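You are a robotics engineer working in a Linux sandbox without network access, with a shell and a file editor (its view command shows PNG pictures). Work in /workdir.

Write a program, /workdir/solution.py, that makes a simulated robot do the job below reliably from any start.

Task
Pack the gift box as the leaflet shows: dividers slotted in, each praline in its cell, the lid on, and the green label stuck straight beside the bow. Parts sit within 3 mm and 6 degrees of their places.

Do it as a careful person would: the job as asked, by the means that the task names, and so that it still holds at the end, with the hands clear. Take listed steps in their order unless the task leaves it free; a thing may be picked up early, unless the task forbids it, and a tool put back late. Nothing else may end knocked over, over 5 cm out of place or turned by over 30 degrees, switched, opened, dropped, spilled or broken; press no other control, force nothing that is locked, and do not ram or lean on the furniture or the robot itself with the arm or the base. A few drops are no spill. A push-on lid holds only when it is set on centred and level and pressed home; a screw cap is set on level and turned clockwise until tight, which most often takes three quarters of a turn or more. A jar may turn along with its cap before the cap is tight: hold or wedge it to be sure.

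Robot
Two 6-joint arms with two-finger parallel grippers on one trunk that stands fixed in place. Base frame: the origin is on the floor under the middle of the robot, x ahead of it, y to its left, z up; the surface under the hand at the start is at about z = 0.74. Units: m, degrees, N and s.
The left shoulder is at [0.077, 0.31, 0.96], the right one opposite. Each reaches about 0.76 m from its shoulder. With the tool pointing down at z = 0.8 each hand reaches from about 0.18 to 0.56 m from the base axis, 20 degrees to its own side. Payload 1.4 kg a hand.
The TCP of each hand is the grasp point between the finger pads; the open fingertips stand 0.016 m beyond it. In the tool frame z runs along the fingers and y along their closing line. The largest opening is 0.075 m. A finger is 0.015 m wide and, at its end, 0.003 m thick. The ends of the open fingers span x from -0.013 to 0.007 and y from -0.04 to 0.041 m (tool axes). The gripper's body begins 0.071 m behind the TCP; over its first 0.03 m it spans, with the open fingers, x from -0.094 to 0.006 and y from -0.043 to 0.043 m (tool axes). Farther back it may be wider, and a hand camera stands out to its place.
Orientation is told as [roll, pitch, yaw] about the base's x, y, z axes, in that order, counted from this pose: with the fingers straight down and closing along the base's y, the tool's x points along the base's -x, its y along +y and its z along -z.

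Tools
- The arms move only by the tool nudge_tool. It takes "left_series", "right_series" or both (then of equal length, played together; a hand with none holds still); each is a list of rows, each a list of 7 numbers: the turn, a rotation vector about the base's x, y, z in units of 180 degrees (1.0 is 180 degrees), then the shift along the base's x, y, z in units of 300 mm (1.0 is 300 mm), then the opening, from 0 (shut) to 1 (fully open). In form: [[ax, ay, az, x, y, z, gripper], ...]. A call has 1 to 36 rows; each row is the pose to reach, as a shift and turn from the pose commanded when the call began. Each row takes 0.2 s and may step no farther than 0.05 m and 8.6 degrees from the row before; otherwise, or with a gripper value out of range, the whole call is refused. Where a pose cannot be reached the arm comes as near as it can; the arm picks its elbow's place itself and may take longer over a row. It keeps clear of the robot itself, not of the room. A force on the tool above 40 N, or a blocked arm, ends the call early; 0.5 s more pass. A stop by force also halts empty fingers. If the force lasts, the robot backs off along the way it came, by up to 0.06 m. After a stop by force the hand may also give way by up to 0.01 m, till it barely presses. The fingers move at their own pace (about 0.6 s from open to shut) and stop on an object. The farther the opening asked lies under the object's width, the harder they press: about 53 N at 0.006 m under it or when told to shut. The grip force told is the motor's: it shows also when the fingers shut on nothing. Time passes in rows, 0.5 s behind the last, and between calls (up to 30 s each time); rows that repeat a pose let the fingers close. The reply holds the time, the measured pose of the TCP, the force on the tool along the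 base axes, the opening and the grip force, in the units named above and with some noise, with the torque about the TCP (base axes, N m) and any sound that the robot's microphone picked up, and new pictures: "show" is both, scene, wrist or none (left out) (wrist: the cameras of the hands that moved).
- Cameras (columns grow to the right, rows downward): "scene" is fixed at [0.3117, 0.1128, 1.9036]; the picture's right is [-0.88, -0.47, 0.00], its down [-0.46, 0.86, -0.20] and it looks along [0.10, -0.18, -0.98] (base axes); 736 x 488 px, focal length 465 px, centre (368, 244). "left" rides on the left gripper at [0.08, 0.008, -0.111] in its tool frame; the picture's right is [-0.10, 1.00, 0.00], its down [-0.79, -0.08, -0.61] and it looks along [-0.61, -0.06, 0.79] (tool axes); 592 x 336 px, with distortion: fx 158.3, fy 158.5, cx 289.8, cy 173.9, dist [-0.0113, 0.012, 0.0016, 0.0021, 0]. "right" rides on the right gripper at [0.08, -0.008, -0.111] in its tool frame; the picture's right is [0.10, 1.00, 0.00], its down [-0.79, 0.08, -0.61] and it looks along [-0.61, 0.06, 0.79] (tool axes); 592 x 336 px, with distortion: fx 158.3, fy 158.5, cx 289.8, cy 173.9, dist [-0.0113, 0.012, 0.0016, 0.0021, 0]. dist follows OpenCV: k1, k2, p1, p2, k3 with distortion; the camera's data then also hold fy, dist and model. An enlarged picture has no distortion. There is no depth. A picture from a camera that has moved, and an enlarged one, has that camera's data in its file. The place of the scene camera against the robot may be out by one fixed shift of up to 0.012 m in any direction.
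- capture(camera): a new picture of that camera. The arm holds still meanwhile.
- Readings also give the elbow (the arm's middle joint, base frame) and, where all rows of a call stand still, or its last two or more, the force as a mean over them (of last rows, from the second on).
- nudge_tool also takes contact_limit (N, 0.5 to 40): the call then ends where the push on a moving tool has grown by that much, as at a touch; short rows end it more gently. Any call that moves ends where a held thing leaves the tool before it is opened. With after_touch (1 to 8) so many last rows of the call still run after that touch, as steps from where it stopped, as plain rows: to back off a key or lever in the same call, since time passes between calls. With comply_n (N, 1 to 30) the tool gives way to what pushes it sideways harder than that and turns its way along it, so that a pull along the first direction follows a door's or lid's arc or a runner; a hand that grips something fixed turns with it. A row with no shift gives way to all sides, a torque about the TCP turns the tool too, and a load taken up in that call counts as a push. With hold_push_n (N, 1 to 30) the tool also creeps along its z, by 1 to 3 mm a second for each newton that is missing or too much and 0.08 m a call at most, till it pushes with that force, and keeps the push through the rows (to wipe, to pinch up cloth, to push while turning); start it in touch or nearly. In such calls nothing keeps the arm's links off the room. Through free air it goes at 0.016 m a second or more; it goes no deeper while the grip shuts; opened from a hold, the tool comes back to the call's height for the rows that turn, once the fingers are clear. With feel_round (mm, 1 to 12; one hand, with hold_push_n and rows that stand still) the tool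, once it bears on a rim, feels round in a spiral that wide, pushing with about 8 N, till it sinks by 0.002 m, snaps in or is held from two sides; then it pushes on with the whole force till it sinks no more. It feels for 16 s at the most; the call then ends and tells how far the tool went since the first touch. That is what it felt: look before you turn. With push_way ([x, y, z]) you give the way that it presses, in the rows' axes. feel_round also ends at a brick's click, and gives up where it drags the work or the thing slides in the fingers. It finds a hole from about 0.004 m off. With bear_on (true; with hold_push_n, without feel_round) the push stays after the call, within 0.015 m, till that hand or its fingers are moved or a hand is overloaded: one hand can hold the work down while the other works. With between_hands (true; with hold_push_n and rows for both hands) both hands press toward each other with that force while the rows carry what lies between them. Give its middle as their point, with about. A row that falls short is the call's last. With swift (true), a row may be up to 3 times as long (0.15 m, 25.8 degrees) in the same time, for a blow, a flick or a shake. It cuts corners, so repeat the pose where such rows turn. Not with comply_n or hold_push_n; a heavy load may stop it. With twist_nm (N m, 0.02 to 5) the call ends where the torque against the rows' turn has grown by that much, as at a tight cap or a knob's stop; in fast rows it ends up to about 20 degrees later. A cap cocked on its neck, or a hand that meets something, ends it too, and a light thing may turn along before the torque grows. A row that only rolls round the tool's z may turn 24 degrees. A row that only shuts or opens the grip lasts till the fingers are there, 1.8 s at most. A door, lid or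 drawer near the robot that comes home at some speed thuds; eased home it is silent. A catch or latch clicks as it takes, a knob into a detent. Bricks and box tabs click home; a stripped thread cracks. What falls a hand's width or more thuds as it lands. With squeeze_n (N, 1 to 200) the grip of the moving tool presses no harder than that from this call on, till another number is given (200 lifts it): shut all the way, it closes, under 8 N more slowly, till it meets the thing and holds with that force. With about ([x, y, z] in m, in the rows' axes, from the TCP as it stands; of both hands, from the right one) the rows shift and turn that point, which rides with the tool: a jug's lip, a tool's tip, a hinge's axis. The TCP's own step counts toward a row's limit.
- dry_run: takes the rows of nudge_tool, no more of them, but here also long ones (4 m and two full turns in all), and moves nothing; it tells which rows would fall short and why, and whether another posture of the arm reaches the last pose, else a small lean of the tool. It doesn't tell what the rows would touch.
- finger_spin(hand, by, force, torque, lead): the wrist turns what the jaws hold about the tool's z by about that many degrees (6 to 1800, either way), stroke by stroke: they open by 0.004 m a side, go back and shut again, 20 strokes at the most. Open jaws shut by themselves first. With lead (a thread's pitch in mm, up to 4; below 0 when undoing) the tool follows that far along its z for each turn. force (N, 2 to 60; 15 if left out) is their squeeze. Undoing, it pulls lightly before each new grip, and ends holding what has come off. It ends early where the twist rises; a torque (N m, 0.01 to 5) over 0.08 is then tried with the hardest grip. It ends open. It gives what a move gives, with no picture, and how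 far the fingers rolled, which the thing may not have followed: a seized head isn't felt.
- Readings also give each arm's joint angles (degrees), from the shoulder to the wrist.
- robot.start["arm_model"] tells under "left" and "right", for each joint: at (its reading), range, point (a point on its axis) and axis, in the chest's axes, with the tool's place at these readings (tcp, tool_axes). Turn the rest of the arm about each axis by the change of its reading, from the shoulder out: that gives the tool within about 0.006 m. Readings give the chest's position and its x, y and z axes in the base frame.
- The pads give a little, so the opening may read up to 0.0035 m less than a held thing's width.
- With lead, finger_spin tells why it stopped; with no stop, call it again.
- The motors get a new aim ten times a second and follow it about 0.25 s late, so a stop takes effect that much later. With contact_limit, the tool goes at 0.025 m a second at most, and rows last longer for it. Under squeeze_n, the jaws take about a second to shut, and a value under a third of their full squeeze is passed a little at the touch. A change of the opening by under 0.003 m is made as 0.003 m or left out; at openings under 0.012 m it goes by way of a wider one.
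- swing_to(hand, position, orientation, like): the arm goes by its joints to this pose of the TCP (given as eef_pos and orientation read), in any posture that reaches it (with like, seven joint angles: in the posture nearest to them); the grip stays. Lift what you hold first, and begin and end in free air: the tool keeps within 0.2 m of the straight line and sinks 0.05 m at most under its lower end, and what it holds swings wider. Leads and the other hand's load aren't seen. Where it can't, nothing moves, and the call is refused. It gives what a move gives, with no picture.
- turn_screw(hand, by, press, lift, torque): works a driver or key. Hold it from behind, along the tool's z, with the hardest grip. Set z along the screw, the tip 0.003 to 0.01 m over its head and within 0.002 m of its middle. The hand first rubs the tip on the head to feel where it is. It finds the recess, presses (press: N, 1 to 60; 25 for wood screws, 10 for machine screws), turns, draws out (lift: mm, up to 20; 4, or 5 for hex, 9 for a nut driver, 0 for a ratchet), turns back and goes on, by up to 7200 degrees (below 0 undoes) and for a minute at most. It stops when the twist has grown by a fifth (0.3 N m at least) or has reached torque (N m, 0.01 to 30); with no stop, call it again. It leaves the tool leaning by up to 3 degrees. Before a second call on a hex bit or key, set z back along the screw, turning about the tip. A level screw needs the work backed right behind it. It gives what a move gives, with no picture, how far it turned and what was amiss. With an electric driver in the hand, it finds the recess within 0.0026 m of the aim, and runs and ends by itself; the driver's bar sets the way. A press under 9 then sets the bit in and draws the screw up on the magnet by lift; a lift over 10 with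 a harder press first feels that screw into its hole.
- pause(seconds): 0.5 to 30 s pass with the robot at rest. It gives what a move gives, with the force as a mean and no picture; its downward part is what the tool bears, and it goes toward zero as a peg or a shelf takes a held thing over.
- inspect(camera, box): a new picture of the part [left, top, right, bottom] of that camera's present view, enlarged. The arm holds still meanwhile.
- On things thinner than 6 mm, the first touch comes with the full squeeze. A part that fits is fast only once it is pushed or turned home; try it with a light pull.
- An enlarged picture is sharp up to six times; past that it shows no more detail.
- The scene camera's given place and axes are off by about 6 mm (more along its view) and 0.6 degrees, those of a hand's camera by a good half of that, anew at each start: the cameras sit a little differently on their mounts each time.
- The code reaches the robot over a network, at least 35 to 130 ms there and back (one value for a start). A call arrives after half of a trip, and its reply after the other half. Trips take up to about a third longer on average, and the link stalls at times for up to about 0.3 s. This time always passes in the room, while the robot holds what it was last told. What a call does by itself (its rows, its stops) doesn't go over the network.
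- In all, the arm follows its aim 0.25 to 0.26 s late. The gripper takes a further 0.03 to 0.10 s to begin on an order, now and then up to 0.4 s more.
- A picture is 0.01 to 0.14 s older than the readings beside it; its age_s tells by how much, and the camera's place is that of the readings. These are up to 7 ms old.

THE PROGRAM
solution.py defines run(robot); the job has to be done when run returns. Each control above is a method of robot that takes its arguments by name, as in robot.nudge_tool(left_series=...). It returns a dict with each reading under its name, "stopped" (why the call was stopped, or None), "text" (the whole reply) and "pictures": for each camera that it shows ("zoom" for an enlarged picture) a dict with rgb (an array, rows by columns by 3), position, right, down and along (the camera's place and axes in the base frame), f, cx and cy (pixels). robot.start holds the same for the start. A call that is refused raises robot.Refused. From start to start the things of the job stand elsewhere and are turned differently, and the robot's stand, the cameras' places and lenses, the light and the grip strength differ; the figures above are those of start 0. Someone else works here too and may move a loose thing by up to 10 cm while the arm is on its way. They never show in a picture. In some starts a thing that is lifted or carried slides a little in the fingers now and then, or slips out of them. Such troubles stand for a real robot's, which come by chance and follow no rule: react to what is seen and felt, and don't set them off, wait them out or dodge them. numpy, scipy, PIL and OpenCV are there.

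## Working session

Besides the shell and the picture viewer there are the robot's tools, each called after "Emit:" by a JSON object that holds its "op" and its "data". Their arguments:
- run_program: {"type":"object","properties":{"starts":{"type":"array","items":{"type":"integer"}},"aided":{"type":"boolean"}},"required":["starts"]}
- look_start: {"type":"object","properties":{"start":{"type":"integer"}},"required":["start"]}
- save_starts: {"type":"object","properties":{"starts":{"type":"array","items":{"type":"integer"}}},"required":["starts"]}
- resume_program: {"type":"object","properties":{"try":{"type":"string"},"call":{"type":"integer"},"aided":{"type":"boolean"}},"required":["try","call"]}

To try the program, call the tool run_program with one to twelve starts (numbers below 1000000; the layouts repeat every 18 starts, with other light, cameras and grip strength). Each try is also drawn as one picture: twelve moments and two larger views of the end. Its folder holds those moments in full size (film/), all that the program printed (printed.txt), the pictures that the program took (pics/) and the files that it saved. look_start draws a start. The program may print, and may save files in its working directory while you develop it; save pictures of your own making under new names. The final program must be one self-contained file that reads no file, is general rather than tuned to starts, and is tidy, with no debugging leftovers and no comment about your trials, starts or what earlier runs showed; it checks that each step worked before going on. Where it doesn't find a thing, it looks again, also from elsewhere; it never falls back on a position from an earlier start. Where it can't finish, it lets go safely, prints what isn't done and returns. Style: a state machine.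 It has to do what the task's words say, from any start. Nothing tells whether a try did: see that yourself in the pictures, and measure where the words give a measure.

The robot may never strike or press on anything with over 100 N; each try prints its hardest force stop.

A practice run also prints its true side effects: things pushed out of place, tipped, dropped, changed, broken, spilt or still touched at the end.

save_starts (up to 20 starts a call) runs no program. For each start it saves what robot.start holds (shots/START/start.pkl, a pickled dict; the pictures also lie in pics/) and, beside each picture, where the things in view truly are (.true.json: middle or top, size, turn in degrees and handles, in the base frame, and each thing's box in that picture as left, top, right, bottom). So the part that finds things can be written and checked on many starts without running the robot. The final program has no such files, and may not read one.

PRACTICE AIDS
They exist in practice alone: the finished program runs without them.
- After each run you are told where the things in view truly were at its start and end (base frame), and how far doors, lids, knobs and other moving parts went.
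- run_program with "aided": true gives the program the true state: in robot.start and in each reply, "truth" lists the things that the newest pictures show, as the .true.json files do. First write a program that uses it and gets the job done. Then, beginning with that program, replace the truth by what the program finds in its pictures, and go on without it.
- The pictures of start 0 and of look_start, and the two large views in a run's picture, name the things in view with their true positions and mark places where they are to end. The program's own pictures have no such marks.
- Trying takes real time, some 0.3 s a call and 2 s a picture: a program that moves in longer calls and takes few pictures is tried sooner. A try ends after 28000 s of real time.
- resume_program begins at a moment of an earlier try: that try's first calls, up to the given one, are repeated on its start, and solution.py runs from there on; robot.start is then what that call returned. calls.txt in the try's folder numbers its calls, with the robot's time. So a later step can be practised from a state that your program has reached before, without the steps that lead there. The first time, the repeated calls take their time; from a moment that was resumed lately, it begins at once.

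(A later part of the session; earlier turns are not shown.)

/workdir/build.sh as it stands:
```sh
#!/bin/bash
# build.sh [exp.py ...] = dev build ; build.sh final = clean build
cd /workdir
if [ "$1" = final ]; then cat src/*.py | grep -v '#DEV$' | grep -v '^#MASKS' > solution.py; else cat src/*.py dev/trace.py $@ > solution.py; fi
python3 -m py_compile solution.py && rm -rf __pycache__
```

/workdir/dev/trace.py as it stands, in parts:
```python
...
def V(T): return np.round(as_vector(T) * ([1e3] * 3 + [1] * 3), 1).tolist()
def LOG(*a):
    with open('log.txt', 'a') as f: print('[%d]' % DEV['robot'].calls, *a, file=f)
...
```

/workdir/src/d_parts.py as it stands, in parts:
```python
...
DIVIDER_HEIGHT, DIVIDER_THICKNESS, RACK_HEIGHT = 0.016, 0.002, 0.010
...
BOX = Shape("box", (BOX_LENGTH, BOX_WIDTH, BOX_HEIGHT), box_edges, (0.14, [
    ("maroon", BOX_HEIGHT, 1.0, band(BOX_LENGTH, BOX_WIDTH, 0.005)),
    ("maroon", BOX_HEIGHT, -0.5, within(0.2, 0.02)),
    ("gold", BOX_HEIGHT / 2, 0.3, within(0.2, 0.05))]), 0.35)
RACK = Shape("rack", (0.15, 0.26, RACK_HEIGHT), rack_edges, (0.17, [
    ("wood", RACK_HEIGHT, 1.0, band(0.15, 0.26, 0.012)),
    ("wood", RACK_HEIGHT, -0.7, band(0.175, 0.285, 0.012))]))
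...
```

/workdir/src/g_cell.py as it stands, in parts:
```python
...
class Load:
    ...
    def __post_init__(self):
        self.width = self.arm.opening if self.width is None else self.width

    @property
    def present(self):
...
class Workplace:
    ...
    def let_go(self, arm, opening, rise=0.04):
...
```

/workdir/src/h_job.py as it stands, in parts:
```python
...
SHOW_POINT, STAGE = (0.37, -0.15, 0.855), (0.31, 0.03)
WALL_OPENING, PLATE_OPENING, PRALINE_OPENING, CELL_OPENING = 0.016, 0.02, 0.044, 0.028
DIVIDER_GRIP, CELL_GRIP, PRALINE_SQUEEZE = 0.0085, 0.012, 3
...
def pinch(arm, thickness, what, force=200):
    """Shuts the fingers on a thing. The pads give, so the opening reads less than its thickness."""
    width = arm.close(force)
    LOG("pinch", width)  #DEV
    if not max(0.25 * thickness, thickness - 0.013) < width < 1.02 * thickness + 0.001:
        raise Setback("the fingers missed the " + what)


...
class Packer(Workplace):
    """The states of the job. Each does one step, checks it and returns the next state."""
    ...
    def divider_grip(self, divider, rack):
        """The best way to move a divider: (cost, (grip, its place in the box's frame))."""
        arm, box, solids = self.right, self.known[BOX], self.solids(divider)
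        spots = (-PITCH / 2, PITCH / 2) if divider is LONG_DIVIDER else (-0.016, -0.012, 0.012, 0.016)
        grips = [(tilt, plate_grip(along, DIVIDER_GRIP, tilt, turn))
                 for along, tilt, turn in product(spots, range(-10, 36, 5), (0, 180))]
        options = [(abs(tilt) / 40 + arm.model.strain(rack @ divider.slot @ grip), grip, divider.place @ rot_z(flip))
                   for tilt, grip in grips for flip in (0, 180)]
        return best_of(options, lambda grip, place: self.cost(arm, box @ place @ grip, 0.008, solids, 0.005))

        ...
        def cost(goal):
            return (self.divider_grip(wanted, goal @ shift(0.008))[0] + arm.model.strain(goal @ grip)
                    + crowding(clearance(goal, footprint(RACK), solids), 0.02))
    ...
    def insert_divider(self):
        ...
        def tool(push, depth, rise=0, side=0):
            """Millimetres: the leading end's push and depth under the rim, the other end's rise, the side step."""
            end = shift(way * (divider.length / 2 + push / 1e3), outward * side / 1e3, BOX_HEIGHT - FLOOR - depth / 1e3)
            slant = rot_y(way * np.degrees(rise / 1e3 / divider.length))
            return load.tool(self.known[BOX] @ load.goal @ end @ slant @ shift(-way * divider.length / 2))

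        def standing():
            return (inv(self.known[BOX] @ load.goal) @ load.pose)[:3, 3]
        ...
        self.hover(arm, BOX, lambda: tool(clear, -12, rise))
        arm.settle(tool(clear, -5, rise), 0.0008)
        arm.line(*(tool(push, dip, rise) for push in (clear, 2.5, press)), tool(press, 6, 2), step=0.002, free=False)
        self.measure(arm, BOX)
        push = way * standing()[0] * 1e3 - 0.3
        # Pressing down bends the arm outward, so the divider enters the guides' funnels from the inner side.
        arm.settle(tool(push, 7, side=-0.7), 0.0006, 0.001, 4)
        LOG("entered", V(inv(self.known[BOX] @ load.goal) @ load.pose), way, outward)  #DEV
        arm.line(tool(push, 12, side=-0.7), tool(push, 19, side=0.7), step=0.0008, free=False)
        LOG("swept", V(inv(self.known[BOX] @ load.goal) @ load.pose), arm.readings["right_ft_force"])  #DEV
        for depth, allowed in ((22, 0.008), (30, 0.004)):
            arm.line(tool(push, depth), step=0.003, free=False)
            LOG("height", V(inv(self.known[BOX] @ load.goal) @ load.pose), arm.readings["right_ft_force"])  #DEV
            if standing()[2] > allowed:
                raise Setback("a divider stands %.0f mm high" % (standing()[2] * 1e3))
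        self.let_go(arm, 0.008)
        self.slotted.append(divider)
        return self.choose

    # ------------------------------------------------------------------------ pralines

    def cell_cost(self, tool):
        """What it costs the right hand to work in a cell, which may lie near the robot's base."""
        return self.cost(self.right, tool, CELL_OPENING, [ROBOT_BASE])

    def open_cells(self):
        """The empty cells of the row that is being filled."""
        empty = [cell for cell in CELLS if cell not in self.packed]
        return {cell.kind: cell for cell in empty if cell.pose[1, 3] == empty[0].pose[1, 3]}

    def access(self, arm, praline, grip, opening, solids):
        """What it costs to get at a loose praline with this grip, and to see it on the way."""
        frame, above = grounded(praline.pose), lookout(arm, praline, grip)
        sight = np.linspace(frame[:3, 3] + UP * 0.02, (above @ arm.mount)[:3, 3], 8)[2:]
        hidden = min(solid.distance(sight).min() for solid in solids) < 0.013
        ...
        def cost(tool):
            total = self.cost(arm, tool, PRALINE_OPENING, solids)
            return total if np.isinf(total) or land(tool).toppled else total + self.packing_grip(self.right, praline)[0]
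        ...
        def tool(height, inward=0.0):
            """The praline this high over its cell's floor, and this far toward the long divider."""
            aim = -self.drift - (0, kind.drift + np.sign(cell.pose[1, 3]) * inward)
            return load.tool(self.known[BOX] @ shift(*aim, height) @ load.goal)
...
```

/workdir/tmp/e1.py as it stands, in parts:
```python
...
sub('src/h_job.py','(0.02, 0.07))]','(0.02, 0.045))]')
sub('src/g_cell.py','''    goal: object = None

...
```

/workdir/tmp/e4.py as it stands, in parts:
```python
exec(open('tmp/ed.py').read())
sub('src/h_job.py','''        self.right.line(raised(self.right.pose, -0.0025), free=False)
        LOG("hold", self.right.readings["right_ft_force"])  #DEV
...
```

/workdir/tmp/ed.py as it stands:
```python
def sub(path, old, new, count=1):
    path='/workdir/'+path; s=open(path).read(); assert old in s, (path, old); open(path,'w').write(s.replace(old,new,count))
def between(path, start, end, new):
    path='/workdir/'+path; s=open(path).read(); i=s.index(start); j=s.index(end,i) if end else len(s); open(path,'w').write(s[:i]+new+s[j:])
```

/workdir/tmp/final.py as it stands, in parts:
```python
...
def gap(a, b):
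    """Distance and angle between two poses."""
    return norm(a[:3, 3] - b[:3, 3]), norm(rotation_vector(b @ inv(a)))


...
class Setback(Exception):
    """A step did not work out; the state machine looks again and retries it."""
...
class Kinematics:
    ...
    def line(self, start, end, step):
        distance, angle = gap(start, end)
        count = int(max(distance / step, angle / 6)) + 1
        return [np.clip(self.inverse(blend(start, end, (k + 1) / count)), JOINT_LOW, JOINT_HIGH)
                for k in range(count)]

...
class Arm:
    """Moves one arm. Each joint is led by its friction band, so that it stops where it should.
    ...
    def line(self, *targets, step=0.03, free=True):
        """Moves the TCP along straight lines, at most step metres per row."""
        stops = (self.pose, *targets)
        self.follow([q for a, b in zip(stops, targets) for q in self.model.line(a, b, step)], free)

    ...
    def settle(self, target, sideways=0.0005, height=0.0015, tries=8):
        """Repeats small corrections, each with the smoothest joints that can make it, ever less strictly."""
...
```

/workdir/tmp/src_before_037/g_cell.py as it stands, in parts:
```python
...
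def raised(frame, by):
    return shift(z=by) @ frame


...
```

```bash
cd /workdir && python - <<'EOF'
exec(open('tmp/ed.py').read())
J='src/h_job.py'; G='src/g_cell.py'
sub(G,'''        self.width = self.arm.opening if self.width is None else self.width
''','''        self.width = self.arm.opening if self.width is None else self.width
        self.planned = self.held
''')
sub(J,'''        arm.line(tool(push, 12, side=-0.7), tool''','''        if standing()[2] > 0.023:
            raise Setback("a divider rests on the box's rim")
        arm.line(tool(push, 12, side=-0.7), tool''')
sub(J,'''            if standing()[2] > allowed:
                raise Setback("a divider stands %.0f mm high" % (standing()[2] * 1e3))
        self.let_go(arm, 0.008)
        self.slotted.append(divider)
        return self.choose
''','''            if standing()[2] > allowed:
                slid, turned = gap(inv(load.held), inv(load.planned))
                if standing()[2] < 0.012 and (slid > 0.003 or turned > 5):
                    return self.regrip_divider
                raise Setback("a divider stands %.0f mm high" % (standing()[2] * 1e3))
        self.let_go(arm, GUIDE_OPENING)
        self.slotted.append(divider)
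        return self.choose

    def regrip_divider(self):
        """A divider that has slipped lets the fingers meet the box too early. It is taken anew in its guides."""
        arm, load = self.right, self.load
        target = raised(self.known[BOX] @ load.goal, 0.003) @ inv(load.planned)
        arm.line(arm.pose, free=False)
        arm.open_to(GUIDE_OPENING)
        arm.line(raised(target, 0.005), target, step=0.003)
        arm.settle(target, 0.001, 0.001, 4)
        pinch(arm, DIVIDER_THICKNESS, "divider")
        load.held = load.planned
        raise Setback("a divider had slipped in the fingers")
''')
sub(J,"self.cost(arm, box @ place @ grip, 0.008, solids, 0.005))","self.cost(arm, box @ place @ grip, GUIDE_OPENING, solids, 0.005))")
sub(J,"WALL_OPENING, PLATE_OPENING, PRALINE_OPENING, CELL_OPENING = 0.016, 0.02, 0.044, 0.028","WALL_OPENING, PLATE_OPENING, GUIDE_OPENING, PRALINE_OPENING, CELL_OPENING = 0.016, 0.02, 0.008, 0.044, 0.028")
EOF
awk 'length>120 && !/#DEV$/ {print FILENAME":"FNR": "length}' src/*.py
cat > dev/exp_regrip.py <<'EOF'
_ins = Packer.insert_divider
def insert_divider(self):
    if not hasattr(self.load, 'planned'):
        self.load.planned = inv(self.divider_grip(self.load.thing, self.known[RACK])[1][0]); LOG('planned', V(inv(self.load.planned)), V(inv(self.load.held)))
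    return _ins(self)
Packer.insert_divider = insert_divider
_open = Arm.open_to
def open_to(self, width, **k):
    _open(self, width, **k)
    if DEV.get('truth'): LOG('divs', [x['centre'] for x in DEV['truth'] if 'short' in x['name']])
Arm.open_to = open_to
def survey_far(self): return None
Packer.survey_far = survey_far
EOF
echo /workdir/runs/060_start507/ck240.pkl > dev/resume.txt; ./build.sh dev/exp_regrip.py
```

```text
(no output)
```

Emit:
{"op": "resume_program", "data": {"try": "060_start507", "call": 240, "aided": true}}

```text
start 507: the program ran to its end; ended at 737 s after 132 calls; force stops 0; side effects: none; picture: runs/061_start507/film.png
truly, at the start (base frame, m): praline box middle [0.392, -0.178, 0.756], turned -106.0 degrees; long divider middle [0.469, -0.505, 0.752], turned -114.0 degrees; short divider middle [0.433, -0.38, 0.752], turned -24.0 degrees; short divider middle [0.413, -0.425, 0.752], turned -24.0 degrees; short divider middle [0.393, -0.471, 0.752], turned -24.0 degrees; short divider middle [0.373, -0.517, 0.752], turned -24.0 degrees; short divider middle [0.352, -0.563, 0.752], turned -24.0 degrees; dark dome praline middle [0.488, 0.115, 0.756], turned 54.0 degrees; dark dome praline middle [0.478, 0.056, 0.756], turned -87.0 degrees; white nut praline middle [0.602, 0.215, 0.754], turned -90.0 degrees; white nut praline middle [0.665, 0.145, 0.749], turned -52.0 degrees; square milk praline middle [0.488, 0.216, 0.755], turned -90.0 degrees; square milk praline middle [0.488, 0.159, 0.755], turned -90.0 degrees; pink fluted praline middle [0.545, 0.102, 0.756], turned -90.0 degrees; pink fluted praline middle [0.57, 0.031, 0.756], turned -173.0 degrees; green pistachio praline middle [0.64, 0.085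, 0.753], turned 68.0 degrees
truly, at the end (base frame, m): praline box middle [0.363, -0.161, 0.756], turned 154.0 degrees; long divider middle [0.362, -0.161, 0.753], turned 154.0 degrees; short divider middle [0.433, -0.196, 0.753], turned 64.0 degrees; short divider middle [0.398, -0.179, 0.753], turned 64.0 degrees; short divider middle [0.362, -0.161, 0.753], turned 64.0 degrees; short divider middle [0.327, -0.144, 0.753], turned 64.0 degrees; short divider middle [0.292, -0.127, 0.752], turned 64.0 degrees; dark dome praline middle [0.488, 0.115, 0.756], turned 54.0 degrees; dark dome praline middle [0.478, 0.056, 0.756], turned -87.0 degrees; white nut praline middle [0.602, 0.215, 0.754], turned -90.0 degrees; white nut praline middle [0.665, 0.145, 0.749], turned -52.0 degrees; square milk praline middle [0.488, 0.216, 0.755], turned -90.0 degrees; square milk praline middle [0.488, 0.159, 0.755], turned -90.0 degrees; pink fluted praline middle [0.545, 0.102, 0.756], turned -90.0 degrees; pink fluted praline middle [0.57, 0.031, 0.756], turned -173.0 degrees; green pistachio praline middle [0.64, 0.085, 0.753], turned 68.0 degrees
Giving up: the fingers missed the divider
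Not done: slot in a divider, pack a dark dome praline (2 times), pack a white nut praline (2 times), pack a square milk praline (2 times), pack a pink fluted praline (2 times), pack a green pistachio praline (2 times), pack a red dome praline (2 times), put the lid on, stick the label on
```

```bash
cd /workdir && grep -v settle runs/061_start507/log.txt | cut -c1-190 | head -50
```

```text
[240] STATE insert_divider 540.1 0
[240] planned [12.0, 0.0, 24.5, 0.0, 180.0, 0.0] [16.1, 0.0, 22.8, 0.0, -167.2, 0.0]
[243] measure box 0.88 [359.5, -162.2, 741.6, 1.5, -0.0, 151.5]
[248] measure box 0.86 [357.9, -163.1, 741.6, 1.5, 0.0, 152.9]
[251] entered [0.2, 0.3, 17.9, -0.1, 0.0, 0.1] -1.0 -1.0
[252] swept [2.1, 0.8, 7.1, 0.5, 0.1, -0.0] [0.5, 1.9, -0.3]
[253] height [0.5, 0.8, 5.4, 0.4, 0.2, -0.1] [-0.3, 0.7, 1.2]
[254] height [0.7, 0.8, 4.9, 0.1, 0.3, -0.0] [-0.8, -1.3, 4.8]
[254] STATE regrip_divider 569.6 58
[256] divs [[0.431, -0.195, 0.753], [0.396, -0.177, 0.753], [0.361, -0.16, 0.753], [0.327, -0.141, 0.753], [0.292, -0.122, 0.752]]
[262] divs [[0.432, -0.196, 0.753], [0.396, -0.178, 0.753], [0.361, -0.161, 0.753], [0.326, -0.144, 0.753], [0.291, -0.126, 0.752]]
[262] pinch 0.0
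[262] SETBACK the fingers missed the divider
[262] STATE recover 580.6 79
[264] divs [[0.433, -0.196, 0.753], [0.398, -0.178, 0.753], [0.362, -0.161, 0.753], [0.327, -0.144, 0.753], [0.292, -0.127, 0.752]]
[267] STATE choose 588.0 88
[267] STATE take_divider 588.0 88
[267] divider 0.0
[269] measure rack 0.85 [417.1, -484.1, 738.4, -0.2, 1.8, -23.7]
[273] divs [[0.433, -0.196, 0.753], [0.398, -0.179, 0.753], [0.362, -0.161, 0.753], [0.327, -0.144, 0.753], [0.292, -0.127, 0.752]]
[273] pinch 0.0
[273] SETBACK the fingers missed the divider
[273] STATE recover 598.6 97
[275] divs [[0.433, -0.196, 0.753], [0.398, -0.179, 0.753], [0.362, -0.161, 0.753], [0.327, -0.144, 0.753], [0.292, -0.127, 0.752]]
[278] STATE choose 605.5 102
[278] STATE take_divider 605.5 102
[278] divider 0.0
[280] measure rack 0.85 [415.6, -485.5, 738.4, -0.3, 1.9, -23.9]
[287] divs [[0.433, -0.196, 0.753], [0.398, -0.179, 0.753], [0.362, -0.161, 0.753], [0.327, -0.144, 0.753], [0.292, -0.127, 0.752]]
[287] pinch 0.0
[287] SETBACK the fingers missed the divider
[287] STATE recover 617.6 115
[289] divs [[0.433, -0.196, 0.753], [0.398, -0.179, 0.753], [0.362, -0.161, 0.753], [0.327, -0.144, 0.753], [0.292, -0.127, 0.752]]
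[292] STATE choose 624.7 120
[292] STATE take_divider 624.7 120
[292] divider 0.0
[294] measure rack 0.85 [415.5, -485.5, 738.3, -0.2, 2.0, -23.9]
[297] divs [[0.433, -0.196, 0.753], [0.398, -0.179, 0.753], [0.362, -0.161, 0.753], [0.327, -0.144, 0.753], [0.292, -0.127, 0.752]]
[297] pinch 0.0
[297] SETBACK the fingers missed the divider
[297] STATE recover 631.2 128
[299] divs [[0.433, -0.196, 0.753], [0.398, -0.179, 0.753], [0.362, -0.161, 0.753], [0.327, -0.144, 0.753], [0.292, -0.127, 0.752]]
[302] STATE choose 638.1 134
[302] STATE take_divider 638.1 134
[302] divider 0.0
[304] measure rack 0.85 [414.9, -485.7, 738.6, -0.2, 2.0, -23.9]
[309] divs [[0.433, -0.196, 0.753], [0.398, -0.179, 0.753], [0.362, -0.161, 0.753], [0.327, -0.144, 0.753], [0.292, -0.127, 0.752]]
[309] pinch 0.0
[309] SETBACK the fingers missed the divider
[309] STATE recover 647.9 146
```

```bash
cd /workdir; cat dev/resume.txt; cat dev/exp_regrip.py; wc -l src/*.py; grep -n "def " src/h_job.py
```

```text
/workdir/runs/060_start507/ck240.pkl
_ins = Packer.insert_divider
def insert_divider(self):
    if not hasattr(self.load, 'planned'):
        self.load.planned = inv(self.divider_grip(self.load.thing, self.known[RACK])[1][0]); LOG('planned', V(inv(self.load.planned)), V(inv(self.load.held)))
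    return _ins(self)
Packer.insert_divider = insert_divider
_open = Arm.open_to
def open_to(self, width, **k):
    _open(self, width, **k)
    if DEV.get('truth'): LOG('divs', [x['centre'] for x in DEV['truth'] if 'short' in x['name']])
Arm.open_to = open_to
def survey_far(self): return None
Packer.survey_far = survey_far
   111 src/a_geom.py
   247 src/b_arm.py
   241 src/c_vision.py
   327 src/d_parts.py
    54 src/e_calib.py
   104 src/f_room.py
   248 src/g_cell.py
   934 src/h_job.py
  2266 total
19:def pinch(arm, thickness, what, force=200):
27:def lookout(arm, praline, grip):
32:def seat_of(praline):
41:def cell_grips(height):
47:def righting(held):
62:    def __init__(self, robot):
69:    def undone(self):
76:    def start(self):
82:    def choose(self):
108:    def recover(self):
122:    def note_loss(self):
131:    def look_again(self):
135:    def finish(self):
145:    def free_spot(self, load):
155:    def calibrate_right(self):
159:    def calibrate_left(self):
163:    def survey_near(self):
170:    def survey_far(self):
177:    def box_astray(self):
184:    def take_box(self):
205:    def set_box(self):
219:    def divider_grip(self, divider, rack):
229:    def take_divider(self):
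250:    def slide_rack(self, goal):
267:    def pull_rack(self):
277:        def cost(goal):
290:    def show_divider(self):
308:    def insert_divider(self):
315:        def tool(push, depth, rise=0, side=0):
321:        def standing():
349:    def regrip_divider(self):
363:    def cell_cost(self, tool):
367:    def open_cells(self):
372:    def access(self, arm, praline, grip, opening, solids):
381:    def fetch_grip(self, arm, praline):
392:    def raking_grip(self, arm, praline):
411:    def packing_grip(self, arm, praline):
423:    def take_praline(self):
446:    def grasp(self, arm, praline, grip, place=None):
453:    def close_in(self, arm, praline, plan, opening):
472:    def rake_praline(self, arm, praline):
486:    def look_down(self, frame, height):
496:    def look_at(self, kind, place):
508:    def search_box(self, kinds):
533:    def search_praline(self):
535:        def count():
549:    def lift_stray(self, stray):
573:    def stage_praline(self):
582:        def land(tool):
587:        def cost(tool):
604:    def place_praline(self):
609:        def tool(height, inward=0.0):
635:    def check_praline(self, learn=0.0):
656:    def pinch_in_cell(self, off):
671:    def centre_praline(self, off):
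683:    def lift_praline(self, off):
694:    def take_lid(self):
708:    def set_lid(self):
714:        def tool(draw, depth, rises=(0, 0)):
741:    def check_lid(self):
757:    def take_label(self):
765:        def cost(pitch, yaw, place):
793:    def label_frame(self, place, height, back):
798:    def label_tool(self, height, back=0.0):
801:    def watch_label(self):
805:    def measure_package(self):
817:    def aim_label(self):
838:    def lay_label(self):
856:    def leave_label(self):
871:    def dab(self, spot):
889:    def press_label(self):
898:    def check_label(self):
914:def run(robot):
```

```bash
cd /workdir; cat src/g_cell.py
```

```text
# ---------------------------------------------------------------------------- the workplace

WORK_AREA = (0.2, 0.84, -0.72, 0.55)
PRALINE_AREA = (0.2, 0.84, -0.3, 0.55)
TRAVEL_HEIGHTS = (0.79, 0.8, 0.81, 0.82, 0.84, 0.87, 0.91)
# Where on the table the cameras are aimed, in this order, to search for each thing.
LOOKOUTS = {BOX: ((0.44, -0.12), (0.33, -0.25), (0.45, 0.05), (0.55, -0.2)),
            RACK: ((0.52, -0.42), (0.44, -0.52), (0.6, -0.32)),
            LID: ((0.6, -0.08), (0.5, -0.2), (0.6, 0.08), (0.38, 0.05)),
            PACKAGE: ((0.36, -0.14), (0.44, -0.04), (0.4, -0.26)),
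            LABEL: ((0.52, 0.38), (0.44, 0.44), (0.58, 0.28)),
            Praline: ((0.52, 0.26), (0.36, 0.32), (0.36, 0.08), (0.5, 0.08), (0.66, 0.2), (0.6, 0.0),
                      (0.46, 0.0), (0.3, -0.03), (0.46, -0.2), (0.28, -0.25), (0.26, 0.18), (0.6, 0.4))}


def grounded(frame):
    """A measured frame, lifted onto the table if the arm's sag makes it seem to lie lower."""
    return raised(frame, max(TABLE - frame[2, 3], 0))


def resting_pose(arm):
    return arm.facing((0.3, 0.4 * arm.model.side, 0.95), 10)


@dataclass
class Load:
    """What a hand holds: the thing, its frame in the tool's frame and where it is meant to go."""
    arm: Arm
    thing: object
    held: np.ndarray
    goal: object = None
    width: float = None

    def __post_init__(self):
        self.width = self.arm.opening if self.width is None else self.width
        self.planned = self.held

    @property
    def present(self):
        return self.arm.grip == 0 and self.arm.opening > 0.6 * self.width - 0.0003

    @property
    def pose(self):
        return self.arm.pose @ self.held

    def tool(self, frame):
        return frame @ inv(self.held)


class Workplace:
    """The two arms, what they know of the things on the table, and how they look and get about."""

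    def __init__(self, robot):
        readings = dict(robot.start)
        self.left, self.right = Arm(robot, readings, "left"), Arm(robot, readings, "right")
        self.known = {}
        self.loose, self.packed, self.slotted = [], [], []
        self.parked, self.load, self.missing = set(), None, None

    def solids(self, *without):
        """Everything that the hands must keep clear of, but for the things named."""
        def whole(shape, frame):
            if shape is BOX:
                return box_walls(frame)
            if shape is LABEL:
                return [Solid(at((*apply(frame, (0.038, 0, 0))[:2], TABLE), frame), (0.14, 0.12, DISPENSER_HEIGHT))]
            extra = [Solid(frame, (BOW, 0.02, shape.size[2] + 0.02))] if shape in (LID, PACKAGE) else []
            return [Solid(frame, shape.size)] + extra
        solids = [TABLE_TOP, ROBOT_BASE]
        for shape, frame in self.known.items():
            solids += whole(shape, frame) if shape not in without else []
        for divider in DIVIDERS:
            holder, frame = (BOX, divider.place) if divider in self.slotted else (RACK, divider.slot)
            if holder in self.known and holder not in without and divider not in without:
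                solids.append(Solid(self.known[holder] @ frame, divider.size))
        frames = [praline.pose for praline in self.loose if praline not in without]
        frames += [self.known[BOX] @ cell.pose for cell in self.packed if BOX in self.known and cell not in without]
        return solids + [Solid(frame, Praline.size, 0.0145) for frame in frames]

    def cost(self, arm, tool, opening, solids, wanted=0.012):
        strain = arm.model.strain(tool)
        return strain if np.isinf(strain) else strain + crowding(clearance(tool, hand_spheres(opening), solids), wanted)

    def travel(self, arm, target, lowest=0.81, alone=True):
        """Goes up, across by the joints and down again, as low as the hand and its load stay clear."""
        if alone:
            self.park(self.right if arm is self.left else self.left)
        self.parked.discard(arm.name)
        spheres, solids, start = hand_spheres(round(arm.opening, 3)), self.solids(), arm.pose
        if self.load and self.load.arm is arm:
            spheres = np.vstack([spheres, footprint(self.load.thing, self.load.held)])
            solids = self.solids(self.load.thing)
        for height in [height for height in TRAVEL_HEIGHTS if height >= lowest]:
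            above, over = (raised(end, max(height - end[2, 3], 0)) for end in (start, target))
            up, down = arm.model.line(start, above, 0.02), arm.model.line(over, target, 0.02)
            count = int(max(np.abs(down[0] - up[-1]).max() / 5, gap(above, over)[0] / 0.04)) + 1
            across = np.linspace(up[-1], arm.model.line(over, over, 1)[0], count + 1)
            # The farther the arm reaches out, the more it sags on its way.
            if all(clearance(tool, spheres, solids) > 0.012 + 0.12 * max(arm.model.radius(tool[:3, 3]) - 0.45, 0)
                   for tool in map(arm.model.forward, across)):
                break
        arm.follow([*up, *across[1:], *down])

    def park(self, arm):
        if arm.name not in self.parked:
            self.travel(arm, resting_pose(arm), 0.84, alone=False)
            self.parked.add(arm.name)

    def viewpoint(self, arm, point, distance, tilt=0, turn=0):
        """A pose from which the camera sees a point this far ahead of the fingers."""
        solids = self.solids()
        options = [(more / 30, arm.facing(point, tilt + more, turn) @ shift(z=-distance)) for more in range(0, 64, 4)]
        return cheapest(options, lambda tool: self.cost(arm, tool, FULL_OPENING, solids, 0.04), "look from there")

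    def overview(self, arm, point, distance=0.24):
        """Goes to take a wide picture of the table around a point."""
        self.travel(arm, self.viewpoint(arm, (*point[:2], TABLE), distance))
        return arm.look(apply(arm.pose, [(x, y, 0.24) for x in (0.1, -0.14) for y in (-0.27, 0.27)]), 0)

    def arm_for(self, point):
        return self.left if point[1] > 0.04 and self.left.calibrated else self.right

    def recognise(self, view, shape, area, yaw=0):
        """The fit of a thing that stands somewhere in this area, if the picture shows it."""
        score, guess = search(view, shape.pattern, area, np.arange(-90, 90, 4) + yaw)
        guess = raised(guess, DISPENSER_HEIGHT if shape is LABEL else 0)
        fit = track(view, shape.edges, guess, [0.015] * 3 + [4] * 3, (24, 12, 6, 3, 2))
        LOG("recognise", shape.name, "%.2f %.2f" % (score, fit.share), V(fit.pose))  #DEV
        return fit if fit.share > shape.share and score + 0.6 * fit.share > 0.82 else None

    def find(self, shape):
        """Searches the table for a thing, beginning where it was last seen."""
        last = self.known.get(shape)
        for point in ([] if last is None else [last[:2, 3]]) + list(LOOKOUTS[shape]):
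            view = self.overview(self.arm_for(point), point)
            fit = self.recognise(view, shape, WORK_AREA, 0 if last is None else yaw_of(last))
            if fit:
                self.known[shape], self.missing = level(fit.pose), None
                return self.known[shape]
        raise Setback("the %s is not to be seen" % shape.name)

    def measure(self, arm, shape, view=None):
        """Measures a known thing from where the arm is. Returns how far it is from where it was."""
        last = self.known[shape]
        view = view or arm.look(apply(last, shape.corners))
        fit = track(view, shape.edges, last, [0.005] * 3 + [1.5] * 3, (16, 8, 4, 2, 2))
        LOG("measure", shape.name, "%.2f" % fit.share, V(fit.pose))  #DEV
        if fit.share < 0.55 or gap(fit.pose, last)[0] > 0.005:
            afresh = self.recognise(view, shape, around(last[:3, 3], 0.12), yaw_of(last))
            fit = afresh if afresh and afresh.share > fit.share + 0.1 else fit
        if fit.share < shape.share:
            self.missing = shape
            raise Setback("the %s is not where it was" % shape.name)
        self.known[shape], self.missing = fit.pose, None
        return norm(apply(fit.pose, shape.corners) - apply(last, shape.corners), axis=1).max()

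    def hover(self, arm, shape, target):
        """Goes to target(), a pose that depends on where a thing is, until a look shows the thing there."""
        for _ in range(5):
            self.travel(arm, target())
            if self.measure(arm, shape) < 0.008:
                return
        raise Setback("the %s keeps moving" % shape.name)

    def approach(self, arm, shape, grip, opening):
        """Brings the open fingers to a grip on a known thing, after a last look from just above."""
        arm.grip = opening / FULL_OPENING
        self.hover(arm, shape, lambda: raised(self.known[shape] @ grip, 0.03))
        target = self.known[shape] @ grip
        arm.line(raised(target, 0.016), step=0.008)
        arm.settle(raised(target, 0.016), 0.003, 0.004, 3)
        arm.line(raised(target, 0.001), step=0.004)
        arm.settle(target, 0.001, 0.0012, 4)

    def let_go(self, arm, opening, rise=0.04):
        if self.load and not self.load.present:
            raise Setback("the hand has lost what it held")
        self.load, width = None, arm.opening
        arm.open_to(max(opening, width + LEAST_OPENING))
        LOG("opened", width, arm.opening)  #DEV
        if arm.opening < width + LEAST_OPENING / 2:
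            arm.open_to(width + 2 * LEAST_OPENING)
        arm.line(raised(arm.pose, 0.015), raised(arm.pose, rise), step=0.008)

    def note_pralines(self, view, area=PRALINE_AREA):
        """Brings the list of loose pralines up to date for the part of the table in this picture."""
        def shown(point):
            pixels = view.project(cuboid(0.04, 0.04, 0.025) + point)
            return (area[0] < point[0] - 0.01 < area[1] - 0.02 and area[2] < point[1] - 0.01 < area[3] - 0.02
                    and view.holds(pixels, 4).all() and view.sample(view.clear, pixels[None]).all())
        solids = [Solid(frame, (*shape.size[:2], 1)) for shape, frame in self.known.items() if shape in (BOX, RACK)]
        fresh = []
        for _, point, kind in sorted(((*spot, kind) for kind in KINDS for spot in kind.spots(view, area)),
                                     key=lambda spot: -spot[0]):
            if (all(solid.distance(point[None])[0] > 0.006 for solid in solids)
                    and all(norm(point - other.pose[:3, 3]) > 0.02 for other in fresh)):
                same = [old for old in self.loose if old.kind is kind and norm(point - old.pose[:3, 3]) < 0.018]
                fresh.append(same[0] if same and same[0] not in fresh else Praline(kind, pose(point)))
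        self.loose = fresh + [old for old in self.loose if not shown(old.pose[:3, 3])
                              and all(gap(old.pose, new.pose)[0] > 0.022 for new in fresh)]

    def measure_praline(self, arm, praline):
        """Measures a loose praline from close by. Returns how far it is from where it was."""
        last, kind = praline.pose, praline.kind
        view = arm.look(apply(last, cuboid(*praline.size)), 0.03)
        near = [point for _, point in kind.spots(view, around(last[:3, 3], 0.04))]
        point = min(near, key=lambda point: norm(point - last[:3, 3]), default=last[:3, 3])
        heights = last[2, 3] + np.array([0, 0.005, -0.005, 0.012, -0.012])
        fit = kind.locate(view, point, heights, yaw_of(last))
        LOG("praline", kind.name, len(near), "%.2f t%d" % (fit.share, tilt_of(fit.pose)), V(fit.pose))  #DEV
        if fit.share < 0.55:
            self.loose.remove(praline)
            self.note_pralines(self.overview(arm, last[:2, 3], 0.2))
            raise Setback("the %s praline is not where it was" % kind.name)
        praline.lay(fit.pose)
        self.loose = [other for other in self.loose if other is praline or gap(other.pose, praline.pose)[0] > 0.02]
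        return gap(praline.pose, last)[0]

    def calibrate(self, arm):
        """Learns the arm's camera and joints from its own fingers and from five looks at the box."""
        side = arm.model.side
        arm.open_to(FULL_OPENING)
        self.travel(arm, at((0.36, 0.1 * side, 1.0), rot_y(-15) @ FINGERS_DOWN))
        balance_colours(arm)
        for point in ((0.25, 0.22), (0.27, 0.36), (0.26, 0.08), (0.3, 0.48)):
            self.travel(arm, at((point[0], point[1] * side, 0.88), FINGERS_DOWN))
            if calibrate_mount(arm):
                break
        else:
            raise Setback("the fingertips are not seen clearly")
        first = BOX not in self.known
        box = self.find(BOX) if first else self.known[BOX]
        box, sightings = at((*box[:2, 3], TABLE), level(box)), []
        for tilt, turn in ((10, 0), (30, -50), (5, 55), (35, 35), (5, -35)):
            self.travel(arm, self.viewpoint(arm, box[:3, 3], 0.21, tilt, turn) @ shift(x=0.03))
            view = arm.look(apply(box, BOX.corners), 0.03)
            fit = self.recognise(view, BOX, around(box[:3, 3], 0.12), yaw_of(box))
            if fit:
                joints = arm.model.inverse(view.tool) - arm.offsets
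                sightings.append((joints, inv(view.tool) @ fit.pose, fit.covariance))
        if len(sightings) >= 4:
            box, error = calibrate_joints(arm, sightings, box, (0.03, 0.03, 5) if first else (0.003, 0.003, 0.5))
            LOG("calibrated", arm.name, arm.offsets, V(box), "%.1f" % (error * 1e3))  #DEV
            self.known[BOX], arm.calibrated = box, error < 0.004
        if not arm.calibrated:
            raise Setback("the looks at the box do not agree")
```

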